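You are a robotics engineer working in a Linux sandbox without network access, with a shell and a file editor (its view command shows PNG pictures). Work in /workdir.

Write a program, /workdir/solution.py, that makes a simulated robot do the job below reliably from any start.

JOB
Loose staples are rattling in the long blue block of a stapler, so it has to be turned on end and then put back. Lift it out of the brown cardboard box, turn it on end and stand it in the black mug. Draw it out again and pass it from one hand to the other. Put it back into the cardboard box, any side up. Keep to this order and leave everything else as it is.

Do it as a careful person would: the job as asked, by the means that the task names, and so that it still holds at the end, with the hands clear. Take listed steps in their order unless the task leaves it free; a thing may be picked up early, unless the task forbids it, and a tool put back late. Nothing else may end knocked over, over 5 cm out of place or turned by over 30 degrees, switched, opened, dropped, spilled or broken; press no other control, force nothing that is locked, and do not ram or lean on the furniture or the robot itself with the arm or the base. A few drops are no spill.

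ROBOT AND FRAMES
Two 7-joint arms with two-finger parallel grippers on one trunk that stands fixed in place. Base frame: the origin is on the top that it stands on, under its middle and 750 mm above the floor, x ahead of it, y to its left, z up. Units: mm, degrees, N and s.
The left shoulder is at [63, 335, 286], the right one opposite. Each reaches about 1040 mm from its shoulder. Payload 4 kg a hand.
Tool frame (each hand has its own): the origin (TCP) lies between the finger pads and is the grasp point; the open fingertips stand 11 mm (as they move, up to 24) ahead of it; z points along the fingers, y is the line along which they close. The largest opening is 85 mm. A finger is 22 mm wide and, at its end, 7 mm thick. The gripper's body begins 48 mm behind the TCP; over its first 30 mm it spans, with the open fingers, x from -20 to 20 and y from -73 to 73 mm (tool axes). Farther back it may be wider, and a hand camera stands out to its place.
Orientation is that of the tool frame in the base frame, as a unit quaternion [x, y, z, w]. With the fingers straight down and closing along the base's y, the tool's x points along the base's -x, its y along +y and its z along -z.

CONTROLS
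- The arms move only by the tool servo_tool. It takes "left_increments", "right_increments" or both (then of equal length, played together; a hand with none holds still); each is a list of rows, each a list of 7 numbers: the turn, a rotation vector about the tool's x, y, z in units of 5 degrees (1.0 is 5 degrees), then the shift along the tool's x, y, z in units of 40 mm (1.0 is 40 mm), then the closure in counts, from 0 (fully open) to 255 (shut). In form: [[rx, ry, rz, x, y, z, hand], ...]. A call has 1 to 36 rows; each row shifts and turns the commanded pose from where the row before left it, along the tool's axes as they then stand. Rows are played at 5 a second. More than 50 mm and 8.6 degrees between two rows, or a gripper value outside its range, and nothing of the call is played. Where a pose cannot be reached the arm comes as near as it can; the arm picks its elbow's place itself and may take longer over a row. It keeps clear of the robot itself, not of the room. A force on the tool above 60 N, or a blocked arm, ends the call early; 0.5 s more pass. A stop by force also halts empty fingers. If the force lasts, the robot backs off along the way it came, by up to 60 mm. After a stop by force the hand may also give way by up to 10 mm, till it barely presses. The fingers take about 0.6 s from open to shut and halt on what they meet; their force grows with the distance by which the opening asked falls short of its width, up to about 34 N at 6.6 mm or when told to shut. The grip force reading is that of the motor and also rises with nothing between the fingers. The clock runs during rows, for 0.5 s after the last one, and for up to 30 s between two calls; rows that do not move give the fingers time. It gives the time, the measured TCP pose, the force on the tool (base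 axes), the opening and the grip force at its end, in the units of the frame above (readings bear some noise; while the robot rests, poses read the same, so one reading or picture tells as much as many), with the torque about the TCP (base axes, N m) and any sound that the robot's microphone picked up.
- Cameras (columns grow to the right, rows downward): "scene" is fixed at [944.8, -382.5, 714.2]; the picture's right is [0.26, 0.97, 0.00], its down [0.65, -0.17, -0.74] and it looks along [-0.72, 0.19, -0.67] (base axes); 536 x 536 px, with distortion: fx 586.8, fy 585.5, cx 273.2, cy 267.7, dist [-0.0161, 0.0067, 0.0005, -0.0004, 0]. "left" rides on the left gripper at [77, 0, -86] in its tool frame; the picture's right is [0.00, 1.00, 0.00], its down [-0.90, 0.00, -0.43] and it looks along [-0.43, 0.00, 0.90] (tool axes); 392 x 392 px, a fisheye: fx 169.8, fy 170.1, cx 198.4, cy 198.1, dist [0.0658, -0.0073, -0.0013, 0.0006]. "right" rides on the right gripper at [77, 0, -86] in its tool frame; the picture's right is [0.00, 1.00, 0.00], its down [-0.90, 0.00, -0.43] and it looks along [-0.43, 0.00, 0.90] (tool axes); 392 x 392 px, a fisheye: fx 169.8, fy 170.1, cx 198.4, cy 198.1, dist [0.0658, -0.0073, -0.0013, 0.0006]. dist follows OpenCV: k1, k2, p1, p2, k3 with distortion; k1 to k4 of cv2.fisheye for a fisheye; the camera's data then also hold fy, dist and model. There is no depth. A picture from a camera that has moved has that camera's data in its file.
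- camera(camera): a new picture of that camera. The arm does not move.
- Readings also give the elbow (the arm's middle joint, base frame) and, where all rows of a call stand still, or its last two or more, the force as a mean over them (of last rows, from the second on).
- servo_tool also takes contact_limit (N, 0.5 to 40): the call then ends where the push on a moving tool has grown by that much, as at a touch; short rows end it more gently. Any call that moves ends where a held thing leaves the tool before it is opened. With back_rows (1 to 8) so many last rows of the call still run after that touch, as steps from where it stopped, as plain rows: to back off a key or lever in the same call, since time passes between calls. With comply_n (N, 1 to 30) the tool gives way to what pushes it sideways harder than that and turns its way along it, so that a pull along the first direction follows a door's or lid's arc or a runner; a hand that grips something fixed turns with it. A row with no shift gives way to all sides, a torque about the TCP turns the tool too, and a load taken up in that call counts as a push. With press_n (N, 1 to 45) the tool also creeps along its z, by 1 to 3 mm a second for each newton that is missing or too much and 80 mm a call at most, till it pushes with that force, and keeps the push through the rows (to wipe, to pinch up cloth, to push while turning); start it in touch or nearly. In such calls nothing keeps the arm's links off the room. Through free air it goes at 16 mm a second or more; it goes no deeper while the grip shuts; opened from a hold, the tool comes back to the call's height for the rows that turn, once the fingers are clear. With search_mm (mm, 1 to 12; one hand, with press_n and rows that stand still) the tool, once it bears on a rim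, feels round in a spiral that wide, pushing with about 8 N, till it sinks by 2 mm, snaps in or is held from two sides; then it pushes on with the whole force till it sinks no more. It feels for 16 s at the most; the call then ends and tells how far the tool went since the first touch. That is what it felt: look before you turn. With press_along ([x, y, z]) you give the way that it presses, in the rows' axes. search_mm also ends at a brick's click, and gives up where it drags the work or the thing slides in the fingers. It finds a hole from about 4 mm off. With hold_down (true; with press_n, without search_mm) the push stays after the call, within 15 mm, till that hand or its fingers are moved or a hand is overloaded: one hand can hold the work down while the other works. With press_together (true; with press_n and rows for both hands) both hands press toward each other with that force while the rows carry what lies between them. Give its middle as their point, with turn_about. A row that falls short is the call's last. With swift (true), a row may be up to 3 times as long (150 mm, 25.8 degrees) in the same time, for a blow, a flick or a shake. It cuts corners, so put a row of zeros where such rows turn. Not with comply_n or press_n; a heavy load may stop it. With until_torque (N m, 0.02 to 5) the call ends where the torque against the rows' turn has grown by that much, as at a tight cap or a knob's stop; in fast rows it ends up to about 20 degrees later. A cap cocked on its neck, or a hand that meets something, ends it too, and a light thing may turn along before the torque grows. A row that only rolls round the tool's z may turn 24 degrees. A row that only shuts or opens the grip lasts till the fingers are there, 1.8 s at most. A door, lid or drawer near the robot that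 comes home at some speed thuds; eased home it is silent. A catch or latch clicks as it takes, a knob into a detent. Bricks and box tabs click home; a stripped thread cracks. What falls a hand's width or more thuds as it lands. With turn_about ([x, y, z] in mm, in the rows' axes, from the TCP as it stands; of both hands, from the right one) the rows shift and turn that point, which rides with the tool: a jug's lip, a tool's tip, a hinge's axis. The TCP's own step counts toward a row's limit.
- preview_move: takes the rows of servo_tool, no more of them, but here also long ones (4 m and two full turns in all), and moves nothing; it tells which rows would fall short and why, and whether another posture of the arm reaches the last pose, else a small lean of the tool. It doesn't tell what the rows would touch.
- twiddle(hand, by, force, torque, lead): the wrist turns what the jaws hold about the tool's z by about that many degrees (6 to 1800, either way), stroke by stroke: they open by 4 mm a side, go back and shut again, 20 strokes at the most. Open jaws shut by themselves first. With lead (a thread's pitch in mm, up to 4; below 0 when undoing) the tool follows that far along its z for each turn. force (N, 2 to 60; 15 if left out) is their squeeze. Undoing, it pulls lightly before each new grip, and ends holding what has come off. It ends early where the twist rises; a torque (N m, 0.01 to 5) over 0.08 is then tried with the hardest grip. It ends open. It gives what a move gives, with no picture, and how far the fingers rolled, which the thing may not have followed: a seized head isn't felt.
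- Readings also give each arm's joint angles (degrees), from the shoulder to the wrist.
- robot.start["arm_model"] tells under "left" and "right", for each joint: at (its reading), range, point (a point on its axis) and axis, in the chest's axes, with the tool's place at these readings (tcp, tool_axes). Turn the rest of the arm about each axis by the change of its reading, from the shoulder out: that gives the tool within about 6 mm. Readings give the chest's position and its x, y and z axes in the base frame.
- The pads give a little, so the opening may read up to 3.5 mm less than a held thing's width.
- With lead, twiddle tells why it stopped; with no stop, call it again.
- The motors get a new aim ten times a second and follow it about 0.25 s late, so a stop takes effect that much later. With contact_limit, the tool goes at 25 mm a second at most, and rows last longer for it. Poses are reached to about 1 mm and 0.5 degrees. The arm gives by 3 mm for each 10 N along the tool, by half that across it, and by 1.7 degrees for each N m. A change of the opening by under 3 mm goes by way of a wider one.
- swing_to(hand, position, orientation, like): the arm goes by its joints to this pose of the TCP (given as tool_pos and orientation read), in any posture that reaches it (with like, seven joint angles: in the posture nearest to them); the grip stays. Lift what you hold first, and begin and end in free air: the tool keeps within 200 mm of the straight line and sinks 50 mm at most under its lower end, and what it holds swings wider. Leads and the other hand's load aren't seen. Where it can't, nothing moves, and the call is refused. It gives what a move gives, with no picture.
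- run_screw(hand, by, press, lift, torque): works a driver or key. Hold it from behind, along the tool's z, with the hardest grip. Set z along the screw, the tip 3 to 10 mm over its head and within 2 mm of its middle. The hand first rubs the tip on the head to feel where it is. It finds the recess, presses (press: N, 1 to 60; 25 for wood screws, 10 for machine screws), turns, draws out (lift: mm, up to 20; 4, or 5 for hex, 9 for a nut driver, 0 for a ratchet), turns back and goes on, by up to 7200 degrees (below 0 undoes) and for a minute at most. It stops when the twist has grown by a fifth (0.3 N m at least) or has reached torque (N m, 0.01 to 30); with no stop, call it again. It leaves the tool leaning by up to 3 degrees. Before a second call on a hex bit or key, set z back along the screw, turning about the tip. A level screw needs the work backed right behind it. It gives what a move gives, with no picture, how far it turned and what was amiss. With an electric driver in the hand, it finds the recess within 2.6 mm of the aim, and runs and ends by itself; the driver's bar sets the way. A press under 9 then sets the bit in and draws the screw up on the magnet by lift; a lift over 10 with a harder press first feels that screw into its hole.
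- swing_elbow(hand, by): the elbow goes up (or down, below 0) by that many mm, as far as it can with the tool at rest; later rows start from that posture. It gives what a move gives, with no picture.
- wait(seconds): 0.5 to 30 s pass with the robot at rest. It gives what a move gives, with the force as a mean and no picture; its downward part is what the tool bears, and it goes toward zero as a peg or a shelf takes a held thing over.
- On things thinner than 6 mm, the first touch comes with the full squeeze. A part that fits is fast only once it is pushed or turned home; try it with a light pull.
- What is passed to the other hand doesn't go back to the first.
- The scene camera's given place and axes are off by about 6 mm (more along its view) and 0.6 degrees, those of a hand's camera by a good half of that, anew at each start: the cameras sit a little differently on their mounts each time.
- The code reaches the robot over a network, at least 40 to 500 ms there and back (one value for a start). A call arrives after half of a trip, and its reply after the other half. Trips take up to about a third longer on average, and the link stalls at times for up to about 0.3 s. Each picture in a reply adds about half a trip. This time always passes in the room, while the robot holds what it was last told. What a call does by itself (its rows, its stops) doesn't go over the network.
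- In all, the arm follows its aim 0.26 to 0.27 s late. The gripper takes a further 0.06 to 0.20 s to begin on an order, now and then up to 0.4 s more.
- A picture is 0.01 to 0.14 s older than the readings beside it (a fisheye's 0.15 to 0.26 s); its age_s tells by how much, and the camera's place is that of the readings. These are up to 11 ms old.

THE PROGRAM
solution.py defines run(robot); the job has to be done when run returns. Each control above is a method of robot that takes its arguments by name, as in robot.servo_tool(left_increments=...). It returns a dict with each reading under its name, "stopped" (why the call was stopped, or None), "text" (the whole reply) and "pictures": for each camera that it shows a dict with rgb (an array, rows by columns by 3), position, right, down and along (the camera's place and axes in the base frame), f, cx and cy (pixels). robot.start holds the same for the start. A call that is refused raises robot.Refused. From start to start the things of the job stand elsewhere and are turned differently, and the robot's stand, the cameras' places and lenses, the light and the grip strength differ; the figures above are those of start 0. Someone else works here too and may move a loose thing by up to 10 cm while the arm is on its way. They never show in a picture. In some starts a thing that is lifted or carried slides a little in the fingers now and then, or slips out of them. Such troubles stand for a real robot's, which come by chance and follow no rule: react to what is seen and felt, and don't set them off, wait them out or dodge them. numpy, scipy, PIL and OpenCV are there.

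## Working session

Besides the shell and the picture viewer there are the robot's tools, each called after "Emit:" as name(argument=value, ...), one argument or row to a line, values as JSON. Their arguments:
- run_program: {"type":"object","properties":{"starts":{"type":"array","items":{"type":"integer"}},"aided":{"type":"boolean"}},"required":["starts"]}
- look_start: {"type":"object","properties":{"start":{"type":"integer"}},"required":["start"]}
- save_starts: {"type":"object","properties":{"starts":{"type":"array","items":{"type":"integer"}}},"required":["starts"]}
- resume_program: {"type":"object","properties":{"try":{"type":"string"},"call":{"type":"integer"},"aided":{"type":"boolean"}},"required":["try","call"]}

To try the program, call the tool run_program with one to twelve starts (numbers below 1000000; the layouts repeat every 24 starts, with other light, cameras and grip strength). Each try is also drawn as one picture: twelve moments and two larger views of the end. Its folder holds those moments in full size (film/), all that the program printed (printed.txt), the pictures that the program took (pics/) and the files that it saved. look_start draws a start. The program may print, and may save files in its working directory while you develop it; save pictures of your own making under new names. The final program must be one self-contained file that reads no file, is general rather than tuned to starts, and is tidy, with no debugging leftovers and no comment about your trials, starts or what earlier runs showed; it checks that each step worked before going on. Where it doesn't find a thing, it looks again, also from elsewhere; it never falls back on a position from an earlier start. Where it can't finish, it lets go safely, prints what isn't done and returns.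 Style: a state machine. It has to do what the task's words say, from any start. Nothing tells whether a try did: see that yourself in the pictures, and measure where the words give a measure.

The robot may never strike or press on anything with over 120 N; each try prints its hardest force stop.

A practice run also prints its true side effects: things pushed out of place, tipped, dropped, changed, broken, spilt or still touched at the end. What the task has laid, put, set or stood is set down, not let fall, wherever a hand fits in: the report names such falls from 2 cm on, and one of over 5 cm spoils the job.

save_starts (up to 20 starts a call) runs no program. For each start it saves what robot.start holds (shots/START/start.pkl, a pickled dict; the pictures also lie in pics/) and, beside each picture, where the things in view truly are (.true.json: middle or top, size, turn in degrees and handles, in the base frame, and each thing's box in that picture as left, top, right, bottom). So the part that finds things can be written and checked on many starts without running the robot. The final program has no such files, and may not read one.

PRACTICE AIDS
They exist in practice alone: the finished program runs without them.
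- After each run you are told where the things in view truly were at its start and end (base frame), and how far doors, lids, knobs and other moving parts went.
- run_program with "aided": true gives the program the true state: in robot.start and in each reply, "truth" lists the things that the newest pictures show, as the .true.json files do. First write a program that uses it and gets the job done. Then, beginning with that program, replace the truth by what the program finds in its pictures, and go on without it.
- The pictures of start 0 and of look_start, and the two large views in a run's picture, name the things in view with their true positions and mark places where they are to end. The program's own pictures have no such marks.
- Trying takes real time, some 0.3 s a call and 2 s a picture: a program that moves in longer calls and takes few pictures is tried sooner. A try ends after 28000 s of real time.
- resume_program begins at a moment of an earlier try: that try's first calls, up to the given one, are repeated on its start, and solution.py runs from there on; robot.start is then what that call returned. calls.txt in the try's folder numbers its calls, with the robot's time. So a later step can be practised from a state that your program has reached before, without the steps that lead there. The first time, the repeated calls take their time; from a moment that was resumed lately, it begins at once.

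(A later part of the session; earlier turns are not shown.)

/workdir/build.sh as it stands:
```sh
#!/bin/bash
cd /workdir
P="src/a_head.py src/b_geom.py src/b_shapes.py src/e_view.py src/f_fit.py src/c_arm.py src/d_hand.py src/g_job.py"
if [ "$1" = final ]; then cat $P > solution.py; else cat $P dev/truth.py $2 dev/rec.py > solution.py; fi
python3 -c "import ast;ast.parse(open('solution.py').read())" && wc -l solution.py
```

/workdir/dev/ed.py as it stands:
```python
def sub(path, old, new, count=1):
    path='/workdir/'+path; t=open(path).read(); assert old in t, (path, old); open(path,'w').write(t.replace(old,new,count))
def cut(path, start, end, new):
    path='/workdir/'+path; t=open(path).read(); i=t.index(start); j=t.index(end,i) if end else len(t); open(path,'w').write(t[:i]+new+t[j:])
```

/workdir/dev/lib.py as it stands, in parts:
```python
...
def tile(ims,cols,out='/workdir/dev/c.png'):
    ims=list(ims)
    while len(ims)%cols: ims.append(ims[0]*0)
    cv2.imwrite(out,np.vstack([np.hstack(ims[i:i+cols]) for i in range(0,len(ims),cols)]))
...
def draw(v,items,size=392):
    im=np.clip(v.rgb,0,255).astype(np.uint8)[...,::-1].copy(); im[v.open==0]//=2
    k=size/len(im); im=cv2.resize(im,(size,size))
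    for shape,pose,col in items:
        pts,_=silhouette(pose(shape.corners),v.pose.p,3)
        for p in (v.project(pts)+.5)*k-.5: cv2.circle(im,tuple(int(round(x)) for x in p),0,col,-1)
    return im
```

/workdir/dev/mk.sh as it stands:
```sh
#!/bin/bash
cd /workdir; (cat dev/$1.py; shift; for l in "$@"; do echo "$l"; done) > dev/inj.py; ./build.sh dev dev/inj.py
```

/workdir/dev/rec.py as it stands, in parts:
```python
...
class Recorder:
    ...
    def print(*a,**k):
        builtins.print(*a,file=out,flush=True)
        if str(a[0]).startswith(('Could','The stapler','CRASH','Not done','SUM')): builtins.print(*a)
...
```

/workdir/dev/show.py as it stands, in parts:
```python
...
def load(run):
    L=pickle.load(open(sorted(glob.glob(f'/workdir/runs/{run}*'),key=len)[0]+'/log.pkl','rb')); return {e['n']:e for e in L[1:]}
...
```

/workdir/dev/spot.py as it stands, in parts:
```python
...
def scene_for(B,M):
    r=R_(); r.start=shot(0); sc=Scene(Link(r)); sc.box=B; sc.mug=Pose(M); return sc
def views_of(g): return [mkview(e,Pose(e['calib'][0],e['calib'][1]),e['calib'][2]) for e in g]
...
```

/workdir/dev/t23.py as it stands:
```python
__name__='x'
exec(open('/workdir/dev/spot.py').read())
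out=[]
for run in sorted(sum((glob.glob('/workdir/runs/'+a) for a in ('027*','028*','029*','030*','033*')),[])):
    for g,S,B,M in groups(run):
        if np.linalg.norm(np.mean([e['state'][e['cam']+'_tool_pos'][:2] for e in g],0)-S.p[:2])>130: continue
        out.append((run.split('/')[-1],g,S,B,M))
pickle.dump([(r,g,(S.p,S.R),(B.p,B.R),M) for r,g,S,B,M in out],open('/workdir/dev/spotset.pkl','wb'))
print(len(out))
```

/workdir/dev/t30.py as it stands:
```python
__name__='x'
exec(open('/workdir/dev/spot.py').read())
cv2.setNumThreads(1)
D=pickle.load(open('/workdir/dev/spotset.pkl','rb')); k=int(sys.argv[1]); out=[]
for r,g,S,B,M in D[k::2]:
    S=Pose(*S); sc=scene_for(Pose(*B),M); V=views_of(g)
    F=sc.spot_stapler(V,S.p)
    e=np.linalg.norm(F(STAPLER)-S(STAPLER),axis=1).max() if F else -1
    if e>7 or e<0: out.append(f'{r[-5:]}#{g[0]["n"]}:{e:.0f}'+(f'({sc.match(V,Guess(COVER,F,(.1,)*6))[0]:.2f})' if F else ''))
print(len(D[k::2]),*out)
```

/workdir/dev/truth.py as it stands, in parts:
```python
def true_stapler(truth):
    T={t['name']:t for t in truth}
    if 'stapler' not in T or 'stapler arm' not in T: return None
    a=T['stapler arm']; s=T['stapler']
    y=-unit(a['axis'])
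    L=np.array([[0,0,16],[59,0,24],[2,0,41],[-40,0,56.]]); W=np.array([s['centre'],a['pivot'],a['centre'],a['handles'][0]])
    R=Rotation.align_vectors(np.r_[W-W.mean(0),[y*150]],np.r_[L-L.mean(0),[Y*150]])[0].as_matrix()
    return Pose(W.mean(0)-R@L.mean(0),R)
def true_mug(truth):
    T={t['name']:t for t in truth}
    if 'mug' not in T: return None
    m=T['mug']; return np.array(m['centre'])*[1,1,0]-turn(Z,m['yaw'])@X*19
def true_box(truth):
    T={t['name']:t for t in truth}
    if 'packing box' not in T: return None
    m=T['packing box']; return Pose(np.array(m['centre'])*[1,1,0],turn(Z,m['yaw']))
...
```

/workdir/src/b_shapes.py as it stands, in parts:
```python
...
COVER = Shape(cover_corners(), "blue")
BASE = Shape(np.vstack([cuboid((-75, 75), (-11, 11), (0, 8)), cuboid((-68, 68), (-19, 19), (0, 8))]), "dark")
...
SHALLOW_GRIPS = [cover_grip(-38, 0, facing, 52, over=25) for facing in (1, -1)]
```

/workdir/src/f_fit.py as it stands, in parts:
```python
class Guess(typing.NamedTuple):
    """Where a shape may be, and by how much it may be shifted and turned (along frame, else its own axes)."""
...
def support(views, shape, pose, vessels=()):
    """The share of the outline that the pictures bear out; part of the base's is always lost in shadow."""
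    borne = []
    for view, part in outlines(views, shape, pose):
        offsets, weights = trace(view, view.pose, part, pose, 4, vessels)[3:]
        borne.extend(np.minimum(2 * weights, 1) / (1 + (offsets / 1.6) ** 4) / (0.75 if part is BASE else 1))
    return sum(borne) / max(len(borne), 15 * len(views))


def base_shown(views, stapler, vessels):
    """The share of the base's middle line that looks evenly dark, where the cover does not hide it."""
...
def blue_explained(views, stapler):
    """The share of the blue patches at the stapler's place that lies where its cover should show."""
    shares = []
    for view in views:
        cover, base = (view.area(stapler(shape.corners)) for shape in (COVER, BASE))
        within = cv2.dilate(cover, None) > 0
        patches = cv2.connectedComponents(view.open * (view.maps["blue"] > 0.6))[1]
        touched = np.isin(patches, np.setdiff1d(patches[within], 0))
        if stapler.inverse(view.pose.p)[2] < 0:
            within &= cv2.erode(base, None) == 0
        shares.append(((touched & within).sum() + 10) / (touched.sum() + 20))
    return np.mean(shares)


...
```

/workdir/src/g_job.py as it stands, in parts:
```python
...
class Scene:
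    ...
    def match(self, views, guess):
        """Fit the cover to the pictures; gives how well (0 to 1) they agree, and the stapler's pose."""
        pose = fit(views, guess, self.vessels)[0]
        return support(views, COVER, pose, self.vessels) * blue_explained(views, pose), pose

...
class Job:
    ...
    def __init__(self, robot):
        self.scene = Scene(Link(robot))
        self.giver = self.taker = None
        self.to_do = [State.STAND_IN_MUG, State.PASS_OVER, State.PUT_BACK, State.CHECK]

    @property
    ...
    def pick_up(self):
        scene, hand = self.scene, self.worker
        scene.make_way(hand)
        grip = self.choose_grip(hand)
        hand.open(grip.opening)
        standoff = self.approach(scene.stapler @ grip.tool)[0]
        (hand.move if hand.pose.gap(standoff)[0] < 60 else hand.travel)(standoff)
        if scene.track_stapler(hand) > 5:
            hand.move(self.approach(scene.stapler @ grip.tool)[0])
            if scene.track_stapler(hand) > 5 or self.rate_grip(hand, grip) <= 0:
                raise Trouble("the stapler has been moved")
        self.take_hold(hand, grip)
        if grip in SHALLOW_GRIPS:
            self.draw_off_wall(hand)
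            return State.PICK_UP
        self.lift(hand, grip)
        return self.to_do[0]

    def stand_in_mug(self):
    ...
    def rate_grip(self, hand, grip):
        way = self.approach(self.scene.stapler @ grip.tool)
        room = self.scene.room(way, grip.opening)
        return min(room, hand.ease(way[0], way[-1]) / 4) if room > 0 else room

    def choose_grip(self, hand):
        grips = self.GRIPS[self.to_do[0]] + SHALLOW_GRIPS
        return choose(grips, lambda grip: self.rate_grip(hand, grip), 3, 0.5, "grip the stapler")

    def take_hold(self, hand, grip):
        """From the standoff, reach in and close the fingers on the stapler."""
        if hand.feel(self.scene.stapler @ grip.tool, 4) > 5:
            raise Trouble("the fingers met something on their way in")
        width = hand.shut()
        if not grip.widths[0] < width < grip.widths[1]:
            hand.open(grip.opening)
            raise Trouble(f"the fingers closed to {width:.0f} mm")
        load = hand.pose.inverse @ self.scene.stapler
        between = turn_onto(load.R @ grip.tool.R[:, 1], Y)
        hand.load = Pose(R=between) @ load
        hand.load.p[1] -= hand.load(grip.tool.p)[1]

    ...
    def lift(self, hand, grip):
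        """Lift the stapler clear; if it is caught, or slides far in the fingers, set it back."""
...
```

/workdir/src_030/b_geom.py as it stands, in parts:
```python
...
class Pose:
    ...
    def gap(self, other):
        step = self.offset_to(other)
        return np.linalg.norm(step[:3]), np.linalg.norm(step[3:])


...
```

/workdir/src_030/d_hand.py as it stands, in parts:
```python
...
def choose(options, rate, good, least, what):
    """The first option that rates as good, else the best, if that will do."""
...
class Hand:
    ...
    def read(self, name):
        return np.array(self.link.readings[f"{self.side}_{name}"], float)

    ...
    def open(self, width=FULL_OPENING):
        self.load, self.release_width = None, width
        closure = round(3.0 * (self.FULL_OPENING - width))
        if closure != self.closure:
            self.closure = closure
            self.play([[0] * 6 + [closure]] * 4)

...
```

Emit:
run_program(
  starts=[0,3,5],
  aided=true,
)

```text
start 0: the program ran to its end; ended at 778 s after 296 calls; force stops 0; side effects: none; picture: runs/035_start0/film.png
truly, at the start (base frame, mm): stapler middle [460.0, -80.0, 20.0], turned 90.0 degrees; mug middle [455.0, -413.0, 48.0], turned -146.0 degrees; packing box middle [460.0, -80.0, 25.0], turned 90.0 degrees; stapler arm middle [460.0, -78.0, 45.0], turned to -0.0 degrees (shut 0.0, open 9.0); wooden stick middle [388.0, 171.0, 70.0], turned 158.0 degrees; fruit bread pack middle [369.0, 177.0, 30.0], turned -135.0 degrees; rubber stamp middle [270.0, 20.0, 39.0], turned 100.0 degrees; cracker pack middle [522.0, 245.0, 27.0], turned 165.0 degrees; wafer pack middle [448.0, 230.0, 20.0], turned 155.0 degrees; ink pad middle [250.0, -90.0, 8.0], turned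 90.0 degrees; wooden bowl middle [440.0, 248.0, 31.0], turned 90.0 degrees; index card middle [310.0, -230.0, 1.0], turned 178.0 degrees; plain sheet middle [537.0, 317.0, 58.0]
truly, at the end (base frame, mm): stapler middle [464.0, -129.0, 69.0], turned 79.0 degrees; mug middle [455.0, -413.0, 48.0], turned -146.0 degrees; packing box middle [460.0, -80.0, 25.0], turned 90.0 degrees; stapler arm middle [464.0, -145.0, 49.0], turned to -0.0 degrees (shut 0.0, open 9.0); ink pad middle [250.0, -90.0, 8.0], turned 90.0 degrees; rubber stamp middle [270.0, 20.0, 39.0], turned 100.0 degrees; index card middle [310.0, -230.0, 1.0], turned 178.0 degrees; plain sheet middle [537.0, 317.0, 58.0]; drink sachet middle [459.0, 336.0, 48.0], turned 89.0 degrees; drink sachet middle [463.0, 336.0, 14.0], turned 86.0 degrees; cracker pack middle [522.0, 245.0, 27.0], turned 165.0 degrees; wooden stick middle [388.0, 171.0, 70.0], turned 158.0 degrees; wooden bowl middle [440.0, 248.0, 31.0], turned 90.0 degrees; cake pack middle [361.0, 297.0, 31.0], turned 150.0 degrees; wafer pack middle [448.0, 230.0, 20.0], turned 155.0 degrees; fruit bread pack middle [369.0, 177.0, 30.0], turned -135.0 degrees
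truly, parts that move: stapler arm turns from 0 (shut) to 9 (open) degrees: -0 at the start, -0 to -0 on the way, -0 at the end
SUM STAN at [ 3  0 32] up [-0. -0.  1.] cover-36/22 5.0
Could not take up the stapler: propped.
SUM STAN at [-54  -4  61] up [-0.68  0.09 -0.72] base-42/22 5.6
Could not take up the stapler: the stapler is not where it was.
SUM STAN at [-54  -3  61] up [-0.68  0.1  -0.73] base-42/22 6.0
Could not take up the stapler: the stapler is not where it was.
SUM STAN at [-79   1  84] up [ 0.67 -0.09 -0.74] base+42/22 6.4
Could not take up the stapler: the stapler is not where it was.
SUM STAN at [-54  -4  61] up [-0.68  0.08 -0.73] base-42/22 5.6
Could not take up the stapler: the stapler is not where it was.
SUM STAN at [-54  -3  60] up [-0.68  0.09 -0.73] base-42/22 6.0
Could not take up the stapler: the stapler is not where it was.
SUM STAN at [-54  -3  61] up [-0.68  0.09 -0.73] base-42/22 6.0
Could not take up the stapler: the stapler is not where it was.
SUM STAN at [-54  -3  61] up [-0.68  0.09 -0.73] base-42/22 6.0
Could not take up the stapler: the stapler is not where it was.
SUM STAN at [-80   2  85] up [ 0.67 -0.1  -0.73] base+42/22 6.4
Could not take up the stapler: the stapler is not where it was.
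SUM STAN at [-58  -2  53] up [-0.56  0.13 -0.82] base-42/22 6.5
Could not take up the stapler: the stapler is not where it was.
SUM STAN at [-54  -3  61] up [-0.68  0.09 -0.73] base-42/22 5.8
Could not take up the stapler: the stapler is not where it was.
Not done: stand the stapler on end in the mug; draw it out and pass it to the other hand; put it back into the box; make sure that it lies in the box.
SUM 296 calls 778 s {'ez': 526, 'S': 29.7} (18, 'recover/find_mug')

start 3: the program ran to its end; ended at 841 s after 334 calls; force stops 0; side effects: none; picture: runs/035_start3/film.png
truly, at the start (base frame, mm): stapler middle [510.0, -30.0, 20.0], turned 90.0 degrees; mug middle [553.0, -291.0, 48.0], turned -22.0 degrees; packing box middle [510.0, -30.0, 25.0], turned 90.0 degrees; wooden stick middle [438.0, 221.0, 70.0], turned 158.0 degrees; stapler arm middle [510.0, -28.0, 45.0], turned to -0.0 degrees (shut 0.0, open 9.0); fruit bread pack middle [419.0, 227.0, 30.0], turned -135.0 degrees; rubber stamp middle [320.0, 70.0, 39.0], turned 100.0 degrees; index card middle [360.0, -180.0, 1.0], turned 178.0 degrees; wafer pack middle [498.0, 280.0, 20.0], turned 155.0 degrees; wooden bowl middle [490.0, 298.0, 31.0], turned 90.0 degrees; ink pad middle [300.0, -40.0, 8.0], turned 90.0 degrees; cracker pack middle [572.0, 295.0, 27.0], turned 165.0 degrees; cake pack middle [411.0, 347.0, 31.0], turned 150.0 degrees; plain sheet middle [587.0, 367.0, 58.0]; drink sachet middle [509.0, 386.0, 48.0], turned 89.0 degrees; drink sachet middle [511.0, 386.0, 31.0], turned 92.0 degrees
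truly, at the end (base frame, mm): stapler middle [538.0, -104.0, 80.0], turned -71.0 degrees; mug middle [553.0, -291.0, 48.0], turned -22.0 degrees; packing box middle [513.0, -52.0, 25.0], turned 89.0 degrees; stapler arm middle [547.0, -128.0, 83.0], turned to -0.0 degrees (shut 0.0, open 9.0); ink pad middle [300.0, -40.0, 8.0], turned 90.0 degrees; rubber stamp middle [320.0, 70.0, 39.0], turned 100.0 degrees; index card middle [360.0, -180.0, 1.0], turned 178.0 degrees; drink sachet middle [509.0, 386.0, 48.0], turned 89.0 degrees; plain sheet middle [587.0, 367.0, 58.0]; wooden stick middle [438.0, 221.0, 70.0], turned 158.0 degrees; cake pack middle [411.0, 347.0, 31.0], turned 150.0 degrees; drink sachet middle [513.0, 386.0, 14.0], turned 86.0 degrees; wooden bowl middle [490.0, 298.0, 31.0], turned 90.0 degrees; cracker pack middle [572.0, 295.0, 27.0], turned 165.0 degrees; wafer pack middle [498.0, 280.0, 20.0], turned 155.0 degrees; fruit bread pack middle [419.0, 227.0, 30.0], turned -135.0 degrees
truly, parts that move: stapler arm turns from 0 (shut) to 9 (open) degrees: -0 at the start, -0 to -0 on the way, -0 at the end
SUM STAN at [ 4  0 29] up [-0.  0.  1.] cover-36/22 6.6
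Could not take up the stapler: propped.
SUM STAN at [-56 -25  77] up [-0.96  0.02  0.27] base-42/65 4.7
Could not take up the stapler: the stapler is not to be seen in the right hand.
SUM STAN at [-57 -27  76] up [-0.96  0.    0.27] base-42/65 4.8
Could not take up the stapler: the stapler is not to be seen in the right hand.
SUM STAN at [-59 -29  77] up [-0.98  0.01  0.21] base-42/65 6.2
Could not take up the stapler: the stapler is not to be seen in the right hand.
SUM STAN at [-58 -30  84] up [ 1.   -0.01 -0.02] base+42/45 4.4
Could not take up the stapler: the stapler is not where it was.
SUM STAN at [-60 -26  79] up [-0.97 -0.01  0.23] base-42/45 5.3
Could not take up the stapler: the stapler is not where it was.
SUM STAN at [-59 -29  77] up [-0.98  0.01  0.21] base-42/65 6.5
Could not take up the stapler: the stapler is not to be seen in the right hand.
SUM STAN at [-62 -26  77] up [-0.98 -0.02  0.21] base-42/45 6.1
Could not take up the stapler: the stapler is not where it was.
SUM STAN at [-61 -29  77] up [-0.98  0.    0.19] base-42/65 6.4
Could not take up the stapler: the stapler is not to be seen in the right hand.
SUM STAN at [-67 -26  76] up [-0.98 -0.05  0.22] base-42/45 4.3
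Could not take up the stapler: the stapler is not where it was.
SUM STAN at [-62 -26  77] up [-0.98 -0.01  0.2 ] base-42/45 6.0
Could not take up the stapler: the stapler is not where it was.
Not done: stand the stapler on end in the mug; draw it out and pass it to the other hand; put it back into the box; make sure that it lies in the box.
SUM 334 calls 841 s {'ez': 483, 'S': 41.2} (17, 'pick_up')

start 5: the program ran to its end; ended at 391 s after 167 calls; force stops 0; side effects: none; picture: runs/035_start5/film.png
truly, at the start (base frame, mm): stapler middle [460.0, -30.0, 20.0], turned 90.0 degrees; mug middle [599.0, -239.0, 48.0], turned -180.0 degrees; packing box middle [460.0, -30.0, 25.0], turned 90.0 degrees; wooden stick middle [388.0, 221.0, 70.0], turned 158.0 degrees; index card middle [310.0, -180.0, 1.0], turned 178.0 degrees; stapler arm middle [460.0, -28.0, 45.0], turned to -0.0 degrees (shut 0.0, open 9.0); rubber stamp middle [270.0, 70.0, 39.0], turned 100.0 degrees; fruit bread pack middle [369.0, 227.0, 30.0], turned -135.0 degrees; ink pad middle [250.0, -40.0, 8.0], turned 90.0 degrees; wafer pack middle [448.0, 280.0, 20.0], turned 155.0 degrees; wooden bowl middle [440.0, 298.0, 31.0], turned 90.0 degrees
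truly, at the end (base frame, mm): stapler middle [612.0, -231.0, 81.0], turned 121.0 degrees; mug middle [599.0, -238.0, 48.0], turned 180.0 degrees; packing box middle [459.0, -31.0, 25.0], turned 90.0 degrees; stapler arm middle [624.0, -253.0, 79.0], turned to -0.0 degrees (shut 0.0, open 9.0); plain sheet middle [537.0, 367.0, 58.0]; drink sachet middle [459.0, 386.0, 48.0], turned 89.0 degrees; cracker pack middle [522.0, 295.0, 27.0], turned 165.0 degrees; wooden stick middle [388.0, 221.0, 70.0], turned 158.0 degrees; drink sachet middle [463.0, 386.0, 14.0], turned 86.0 degrees; wooden bowl middle [440.0, 298.0, 31.0], turned 90.0 degrees; wafer pack middle [448.0, 280.0, 20.0], turned 155.0 degrees; cake pack middle [361.0, 347.0, 31.0], turned 150.0 degrees; fruit bread pack middle [369.0, 227.0, 30.0], turned -135.0 degrees; index card middle [310.0, -180.0, 1.0], turned 178.0 degrees; tub lid middle [220.0, 418.0, 74.0], turned 83.0 degrees; pressed-flat bag blank middle [426.0, 608.0, 15.0]
truly, parts that move: stapler arm turns from 0 (shut) to 9 (open) degrees: -0 at the start, -0 to -0 on the way, -0 at the end
SUM STAN at [ 4  0 31] up [0. 0. 1.] cover-36/22 7.6
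Could not take up the stapler: propped.
SUM PASS at [-49  -6  55] up [-0.56 -0.27 -0.78] base-42/22 5.6
Could not draw it out and pass it to the other hand: the stapler is not to be seen in the right hand.
Could not get clear and look again: the stapler is not to be seen in the right hand.
Could not get clear and look again: the stapler is not to be seen in the right hand.
Could not get clear and look again: the stapler is not to be seen in the right hand.
Could not get clear and look again: the stapler is not to be seen in the right hand.
Could not get clear and look again: the stapler is not to be seen in the right hand.
Could not get clear and look again: the stapler is not to be seen in the right hand.
Could not get clear and look again: the stapler is not to be seen in the right hand.
Could not get clear and look again: the stapler is not to be seen in the right hand.
Could not get clear and look again: the stapler is not to be seen in the right hand.
Could not get clear and look again: the stapler is not to be seen in the right hand.
Could not get clear and look again: the stapler is not to be seen in the right hand.
Not done: draw it out and pass it to the other hand; put it back into the box; make sure that it lies in the box.
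SUM 167 calls 391 s {'ez': 479, 'S': 147.9} (22, 'pick_up')
```

```bash
cd /workdir && cat > dev/t32.py <<'EOF'
__name__='x'
exec(open('/workdir/dev/spot.py').read())
ims=[]
for run,picks in (('035_start0',1),('035_start3',3),('035_start5',4)):
    L=[e for e in pickle.load(open(f'/workdir/runs/{run}/log.pkl','rb'))[1:] if e['cam']!='scene']
    k=next(i for i,e in enumerate(L) if e['note'].startswith('recover')); n=0
    B=true_box(L[0]['reply']['truth']); M=true_mug(sum((e['reply']['truth'] for e in L),[])); sc=scene_for(B,M)
    for e in L[k:]:
        if 'track' in e['note'] and n<picks and true_stapler(e['reply']['truth']):
            n+=1; S=true_stapler(e['reply']['truth']); v=views_of([e])[0]
            sh,F=sc.match([v],Guess(COVER,S,(4,4,4,2,2,2)))
            print(run,e['n'],e['note'],round(sh,2),'sup',round(support([v],COVER,F,sc.vessels),2),'expl',round(blue_explained([v],F),2),'base',round(base_shown([v],F,sc.vessels),2))
            ims.append(draw(v,[(COVER,S,(0,255,0)),(BASE,S,(0,255,255))],392))
tile(ims,4,'/tmp/a.png')
EOF
python3 dev/t32.py
```

```text
035_start0 87 pick_up/track_stapler 0.52 sup 1.05 expl 0.5 base 0.47
035_start3 73 pick_up/track_stapler 0.79 sup 0.89 expl 0.89 base 0.92
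035_start3 77 pick_up/track_load 0.48 sup 0.96 expl 0.5 base 0.92
035_start3 110 pick_up/track_stapler 0.78 sup 0.87 expl 0.9 base 0.92
035_start5 70 pick_up/track_stapler 0.62 sup 1.25 expl 0.5 base 0.58
035_start5 74 pick_up/track_load 0.62 sup 1.24 expl 0.5 base 0.73
035_start5 76 pick_up/track_load 0.58 sup 1.17 expl 0.5 base 0.44
035_start5 79 pass_over/track_load 0.49 sup 0.99 expl 0.5 base 0.91
```

View /tmp/a.png

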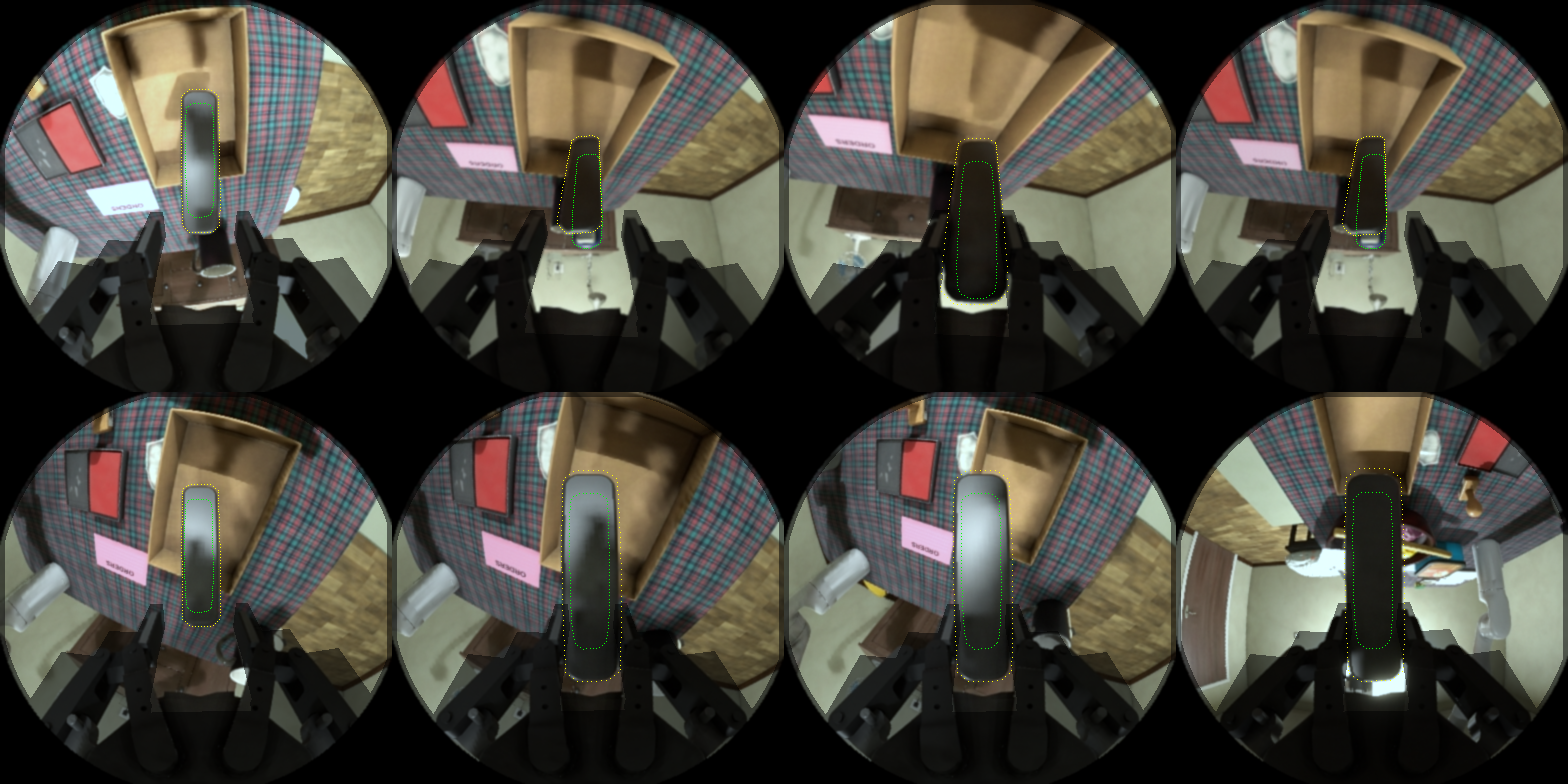

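```bash
cd /workdir && cat > /tmp/e.py <<'EOF'
exec(open('/workdir/dev/ed.py').read())
sub('src/f_fit.py','''            within &= cv2.erode(base, None) == 0
        shares.append(((touched & within).sum() + 10) / (touched.sum() + 20))
''','''            within &= cv2.dilate(base, None) == 0
        shares.append(((touched & within).sum() + 10) / (touched.sum() + 10 + min(10, within.sum() / 20)))
''')
sub('src/f_fit.py','''            within &= cv2.dilate(base, None) == 0''','''            within &= cv2.erode(base, None) == 0''')
sub('src/f_fit.py','''    return sum(borne) / max(len(borne), 15 * len(views))''','''    return min(1, sum(borne) / max(len(borne), 15 * len(views)))''')
sub('src/g_job.py','''        self.giver = self.taker = None
''','''        self.giver = self.taker = None
        self.failed_grips = []
''')
sub('src/g_job.py','''        grip = self.choose_grip(hand)
        hand.open(grip.opening)
''','''        grip = self.choose_grip(hand)
        self.failed_grips.append(scene.stapler @ grip.tool)
        hand.open(grip.opening)
''')
sub('src/g_job.py','''        self.lift(hand, grip)
        return self.to_do[0]''','''        self.lift(hand, grip)
        self.failed_grips.clear()
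        return self.to_do[0]''')
cut('src/g_job.py','''    def choose_grip(''','''
    def take_hold''','''    def choose_grip(self, hand):
        """The first grip with room enough; one much like two that have failed is a last resort."""
        def rate(grip):
            failures = sum(max((self.scene.stapler @ grip.tool).gap(other)) < 25 for other in self.failed_grips)
            return min(self.rate_grip(hand, grip), 1 if failures > 1 else np.inf)

        return choose(self.GRIPS[self.to_do[0]] + SHALLOW_GRIPS, rate, 3, 0.5, "grip the stapler")
''')
sub('src/g_job.py','failed_grips','tried_grips',9)
EOF
python3 /tmp/e.py; python3 dev/t32.py; sed -i "s/'033\*')/'033*','035_start[03]')/; s/>130: continue/>130 and g[0]['n']%3: continue/" dev/t23.py; python3 dev/t23.py; export OMP_NUM_THREADS=1 OPENBLAS_NUM_THREADS=1; sed -i 's/F=sc.spot_stapler(V,S.p)/c=np.mean([e["state"][e["cam"]+"_tool_pos"] for e in g],0); far=np.linalg.norm((c-S.p)[:2])>130; F=sc.spot_stapler(V,c if far else S.p)/; s/if e>7 or e<0/if e>11 or (e<0 and not far)/' dev/t30.py; time (python3 dev/t30.py 0 & python3 dev/t30.py 1; wait)
```

```text
035_start0 87 pick_up/track_stapler 1.0 sup 1 expl 1.0 base 0.47
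035_start3 73 pick_up/track_stapler 0.79 sup 0.89 expl 0.89 base 0.92
035_start3 77 pick_up/track_load 0.96 sup 0.96 expl 1.0 base 0.92
035_start3 110 pick_up/track_stapler 0.78 sup 0.87 expl 0.9 base 0.92
035_start5 70 pick_up/track_stapler 1.0 sup 1 expl 1.0 base 0.58
035_start5 74 pick_up/track_load 1.0 sup 1 expl 1.0 base 0.73
035_start5 76 pick_up/track_load 1.0 sup 1 expl 1.0 base 0.44
035_start5 79 pass_over/track_load 0.99 sup 0.99 expl 1.0 base 0.91
109
55 art11#45:15(0.84) art11#69:15(0.81) art18#180:-1 art18#192:44(0.56) art18#216:-1 art18#228:41(0.60) tart3#74:-1 tart0#74:15(0.76) tart0#97:37(0.63) tart0#120:-1 tart0#189:12(0.67) tart0#246:-1 tart0#292:13(0.64) tart3#103:-1 tart3#188:16(0.63) tart3#284:-1 tart3#307:-1 tart3#330:-1
54 tart3#80:-1 tart3#132:-1 tart0#62:33(0.67) tart0#137:-1 tart0#160:-1 tart0#183:-1 tart0#206:-1 tart0#229:-1 tart0#263:-1 tart0#286:169(0.60) tart3#97:13(0.71) tart3#128:-1 tart3#159:-1 tart3#182:-1 tart3#205:-1 tart3#236:-1 tart3#259:-1 tart3#290:13(0.67)
real	4m43.223s
user	8m14.434s
sys	0m21.511s
```

```bash
cd /workdir; dev/mk.sh exp_flip "SEED=1" "ROLLS=(180,)" "STAGES=('STAN','PUT_','PASS')" "Job.GRIPS={k:BASE_GRIPS+v for k,v in Job.GRIPS.items()}"
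```

```text
1489 solution.py
```

Emit:
run_program(
  starts=[0,3,5],
  aided=true,
)

```text
start 0: the program ran to its end; ended at 414 s after 152 calls; force stops 0; side effects: none; picture: runs/036_start0/film.png
truly, at the start (base frame, mm): stapler middle [460.0, -80.0, 20.0], turned 90.0 degrees; mug middle [455.0, -413.0, 48.0], turned -146.0 degrees; packing box middle [460.0, -80.0, 25.0], turned 90.0 degrees; stapler arm middle [460.0, -78.0, 45.0], turned to -0.0 degrees (shut 0.0, open 9.0); wooden stick middle [388.0, 171.0, 70.0], turned 158.0 degrees; fruit bread pack middle [369.0, 177.0, 30.0], turned -135.0 degrees; rubber stamp middle [270.0, 20.0, 39.0], turned 100.0 degrees; cracker pack middle [522.0, 245.0, 27.0], turned 165.0 degrees; wafer pack middle [448.0, 230.0, 20.0], turned 155.0 degrees; ink pad middle [250.0, -90.0, 8.0], turned 90.0 degrees; wooden bowl middle [440.0, 248.0, 31.0], turned 90.0 degrees; index card middle [310.0, -230.0, 1.0], turned 178.0 degrees; plain sheet middle [537.0, 317.0, 58.0]
truly, at the end (base frame, mm): stapler middle [460.0, -79.0, 20.0], turned 90.0 degrees; mug middle [455.0, -412.0, 48.0], turned -146.0 degrees; packing box middle [460.0, -80.0, 25.0], turned 90.0 degrees; plain sheet middle [537.0, 317.0, 58.0]; drink sachet middle [459.0, 336.0, 48.0], turned 89.0 degrees; drink sachet middle [461.0, 336.0, 31.0], turned 92.0 degrees; drink sachet middle [462.0, 338.0, 23.0], turned 89.0 degrees; drink sachet middle [463.0, 336.0, 14.0], turned 86.0 degrees; cracker pack middle [522.0, 245.0, 27.0], turned 165.0 degrees; cake pack middle [361.0, 297.0, 31.0], turned 150.0 degrees; wooden bowl middle [440.0, 248.0, 31.0], turned 90.0 degrees; pressed-flat bag blank middle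 [528.0, 451.0, 4.0]; wafer pack middle [448.0, 230.0, 20.0], turned 155.0 degrees; wooden stick middle [386.0, 166.0, 70.0], turned 155.0 degrees; printed sheet middle [524.0, 498.0, 3.0]; printed sheet middle [531.0, 506.0, 0.0]
truly, parts that move: stapler arm turns from 0 (shut) to 9 (open) degrees: -0 at the start, -0 to -0 on the way, -0 at the end
SUM STAN at [ 3  0 32] up [-0.   -0.01  1.  ] cover-36/22 5.1
Could not take up the stapler: propped.
SUM STAN at [-57  -2  61] up [-0.7   0.02 -0.71] base-42/22 5.5
SUM PASS at [-329  -12   78] up [-1.   -0.   -0.02] base-42/22 3.0
Could not draw it out and pass it to the other hand: something is in the left hand's way.
SUM 152 calls 414 s {'ez': 441, 'S': 12.0} (18, 'recover/find_stapler')

start 3: the program ran to its end; ended at 320 s after 128 calls; force stops 0; side effects: none; picture: runs/036_start3/film.png
truly, at the start (base frame, mm): stapler middle [510.0, -30.0, 20.0], turned 90.0 degrees; mug middle [553.0, -291.0, 48.0], turned -22.0 degrees; packing box middle [510.0, -30.0, 25.0], turned 90.0 degrees; wooden stick middle [438.0, 221.0, 70.0], turned 158.0 degrees; stapler arm middle [510.0, -28.0, 45.0], turned to -0.0 degrees (shut 0.0, open 9.0); fruit bread pack middle [419.0, 227.0, 30.0], turned -135.0 degrees; rubber stamp middle [320.0, 70.0, 39.0], turned 100.0 degrees; index card middle [360.0, -180.0, 1.0], turned 178.0 degrees; wafer pack middle [498.0, 280.0, 20.0], turned 155.0 degrees; wooden bowl middle [490.0, 298.0, 31.0], turned 90.0 degrees; ink pad middle [300.0, -40.0, 8.0], turned 90.0 degrees; cracker pack middle [572.0, 295.0, 27.0], turned 165.0 degrees; cake pack middle [411.0, 347.0, 31.0], turned 150.0 degrees; plain sheet middle [587.0, 367.0, 58.0]; drink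 sachet middle [509.0, 386.0, 48.0], turned 89.0 degrees; drink sachet middle [511.0, 386.0, 31.0], turned 92.0 degrees
truly, at the end (base frame, mm): stapler middle [512.0, -29.0, 20.0], turned 90.0 degrees; mug middle [553.0, -292.0, 48.0], turned -21.0 degrees; packing box middle [510.0, -32.0, 25.0], turned 90.0 degrees; drink sachet middle [509.0, 386.0, 48.0], turned 89.0 degrees; plain sheet middle [587.0, 367.0, 58.0]; drink sachet middle [511.0, 386.0, 31.0], turned 92.0 degrees; wooden stick middle [438.0, 221.0, 70.0], turned 158.0 degrees; drink sachet middle [512.0, 388.0, 23.0], turned 89.0 degrees; cake pack middle [411.0, 347.0, 31.0], turned 150.0 degrees; drink sachet middle [513.0, 386.0, 14.0], turned 86.0 degrees; wooden bowl middle [490.0, 298.0, 31.0], turned 90.0 degrees; cracker pack middle [572.0, 295.0, 27.0], turned 165.0 degrees; wafer pack middle [498.0, 280.0, 20.0], turned 155.0 degrees; fruit bread pack middle [419.0, 227.0, 30.0], turned -135.0 degrees; tub lid middle [270.0, 418.0, 74.0], turned 83.0 degrees; ice cream tub middle [270.0, 418.0, 38.0], turned 83.0 degrees
truly, parts that move: stapler arm turns from 0 (shut) to 9 (open) degrees: -0 at the start, -0 to 0.2 on the way, -0 at the end
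SUM STAN at [ 4  0 29] up [-0. -0.  1.] cover-36/22 6.7
Could not take up the stapler: propped.
SUM STAN at [-49 -42  59] up [-0.63 -0.5  -0.6 ] head-47/35 4.0
SUM PASS at [-253  -27   78] up [-1.  0.  0.] base-42/65 3.1
SUM 128 calls 319 s {'ez': 493, 'S': 8.0} (16, 'pick_up')

start 5: the program ran to its end; ended at 331 s after 123 calls; force stops 0; side effects: none; picture: runs/036_start5/film.png
truly, at the start (base frame, mm): stapler middle [460.0, -30.0, 20.0], turned 90.0 degrees; mug middle [599.0, -239.0, 48.0], turned -180.0 degrees; packing box middle [460.0, -30.0, 25.0], turned 90.0 degrees; wooden stick middle [388.0, 221.0, 70.0], turned 158.0 degrees; index card middle [310.0, -180.0, 1.0], turned 178.0 degrees; stapler arm middle [460.0, -28.0, 45.0], turned to -0.0 degrees (shut 0.0, open 9.0); rubber stamp middle [270.0, 70.0, 39.0], turned 100.0 degrees; fruit bread pack middle [369.0, 227.0, 30.0], turned -135.0 degrees; ink pad middle [250.0, -40.0, 8.0], turned 90.0 degrees; wafer pack middle [448.0, 280.0, 20.0], turned 155.0 degrees; wooden bowl middle [440.0, 298.0, 31.0], turned 90.0 degrees
truly, at the end (base frame, mm): stapler middle [459.0, -37.0, 20.0], turned 90.0 degrees; mug middle [599.0, -239.0, 48.0], turned -180.0 degrees; packing box middle [460.0, -31.0, 25.0], turned 90.0 degrees; plain sheet middle [537.0, 367.0, 58.0]; drink sachet middle [459.0, 386.0, 48.0], turned 89.0 degrees; drink sachet middle [461.0, 386.0, 31.0], turned 92.0 degrees; drink sachet middle [462.0, 388.0, 23.0], turned 89.0 degrees; cracker pack middle [522.0, 295.0, 27.0], turned 165.0 degrees; drink sachet middle [463.0, 386.0, 14.0], turned 86.0 degrees; wooden stick middle [386.0, 218.0, 70.0], turned 157.0 degrees; wooden bowl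 middle [440.0, 298.0, 31.0], turned 90.0 degrees; wafer pack middle [448.0, 280.0, 20.0], turned 155.0 degrees; cake pack middle [361.0, 347.0, 31.0], turned 150.0 degrees; fruit bread pack middle [369.0, 227.0, 30.0], turned -135.0 degrees; tub lid middle [220.0, 418.0, 74.0], turned 83.0 degrees; pressed-flat bag blank middle [426.0, 608.0, 15.0]
truly, parts that move: stapler arm turns from 0 (shut) to 9 (open) degrees: -0 at the start, -0 to -0 on the way, -0 at the end
SUM STAN at [ 3  0 31] up [0. 0. 1.] cover-36/22 7.7
Could not take up the stapler: propped.
SUM PASS at [-49  -4  54] up [-0.6  -0.32 -0.73] base-42/22 3.8
Could not draw it out and pass it to the other hand: something is in the left hand's way.
SUM 123 calls 331 s {'ez': 438, 'S': 7.0} (15, 'pick_up')
```

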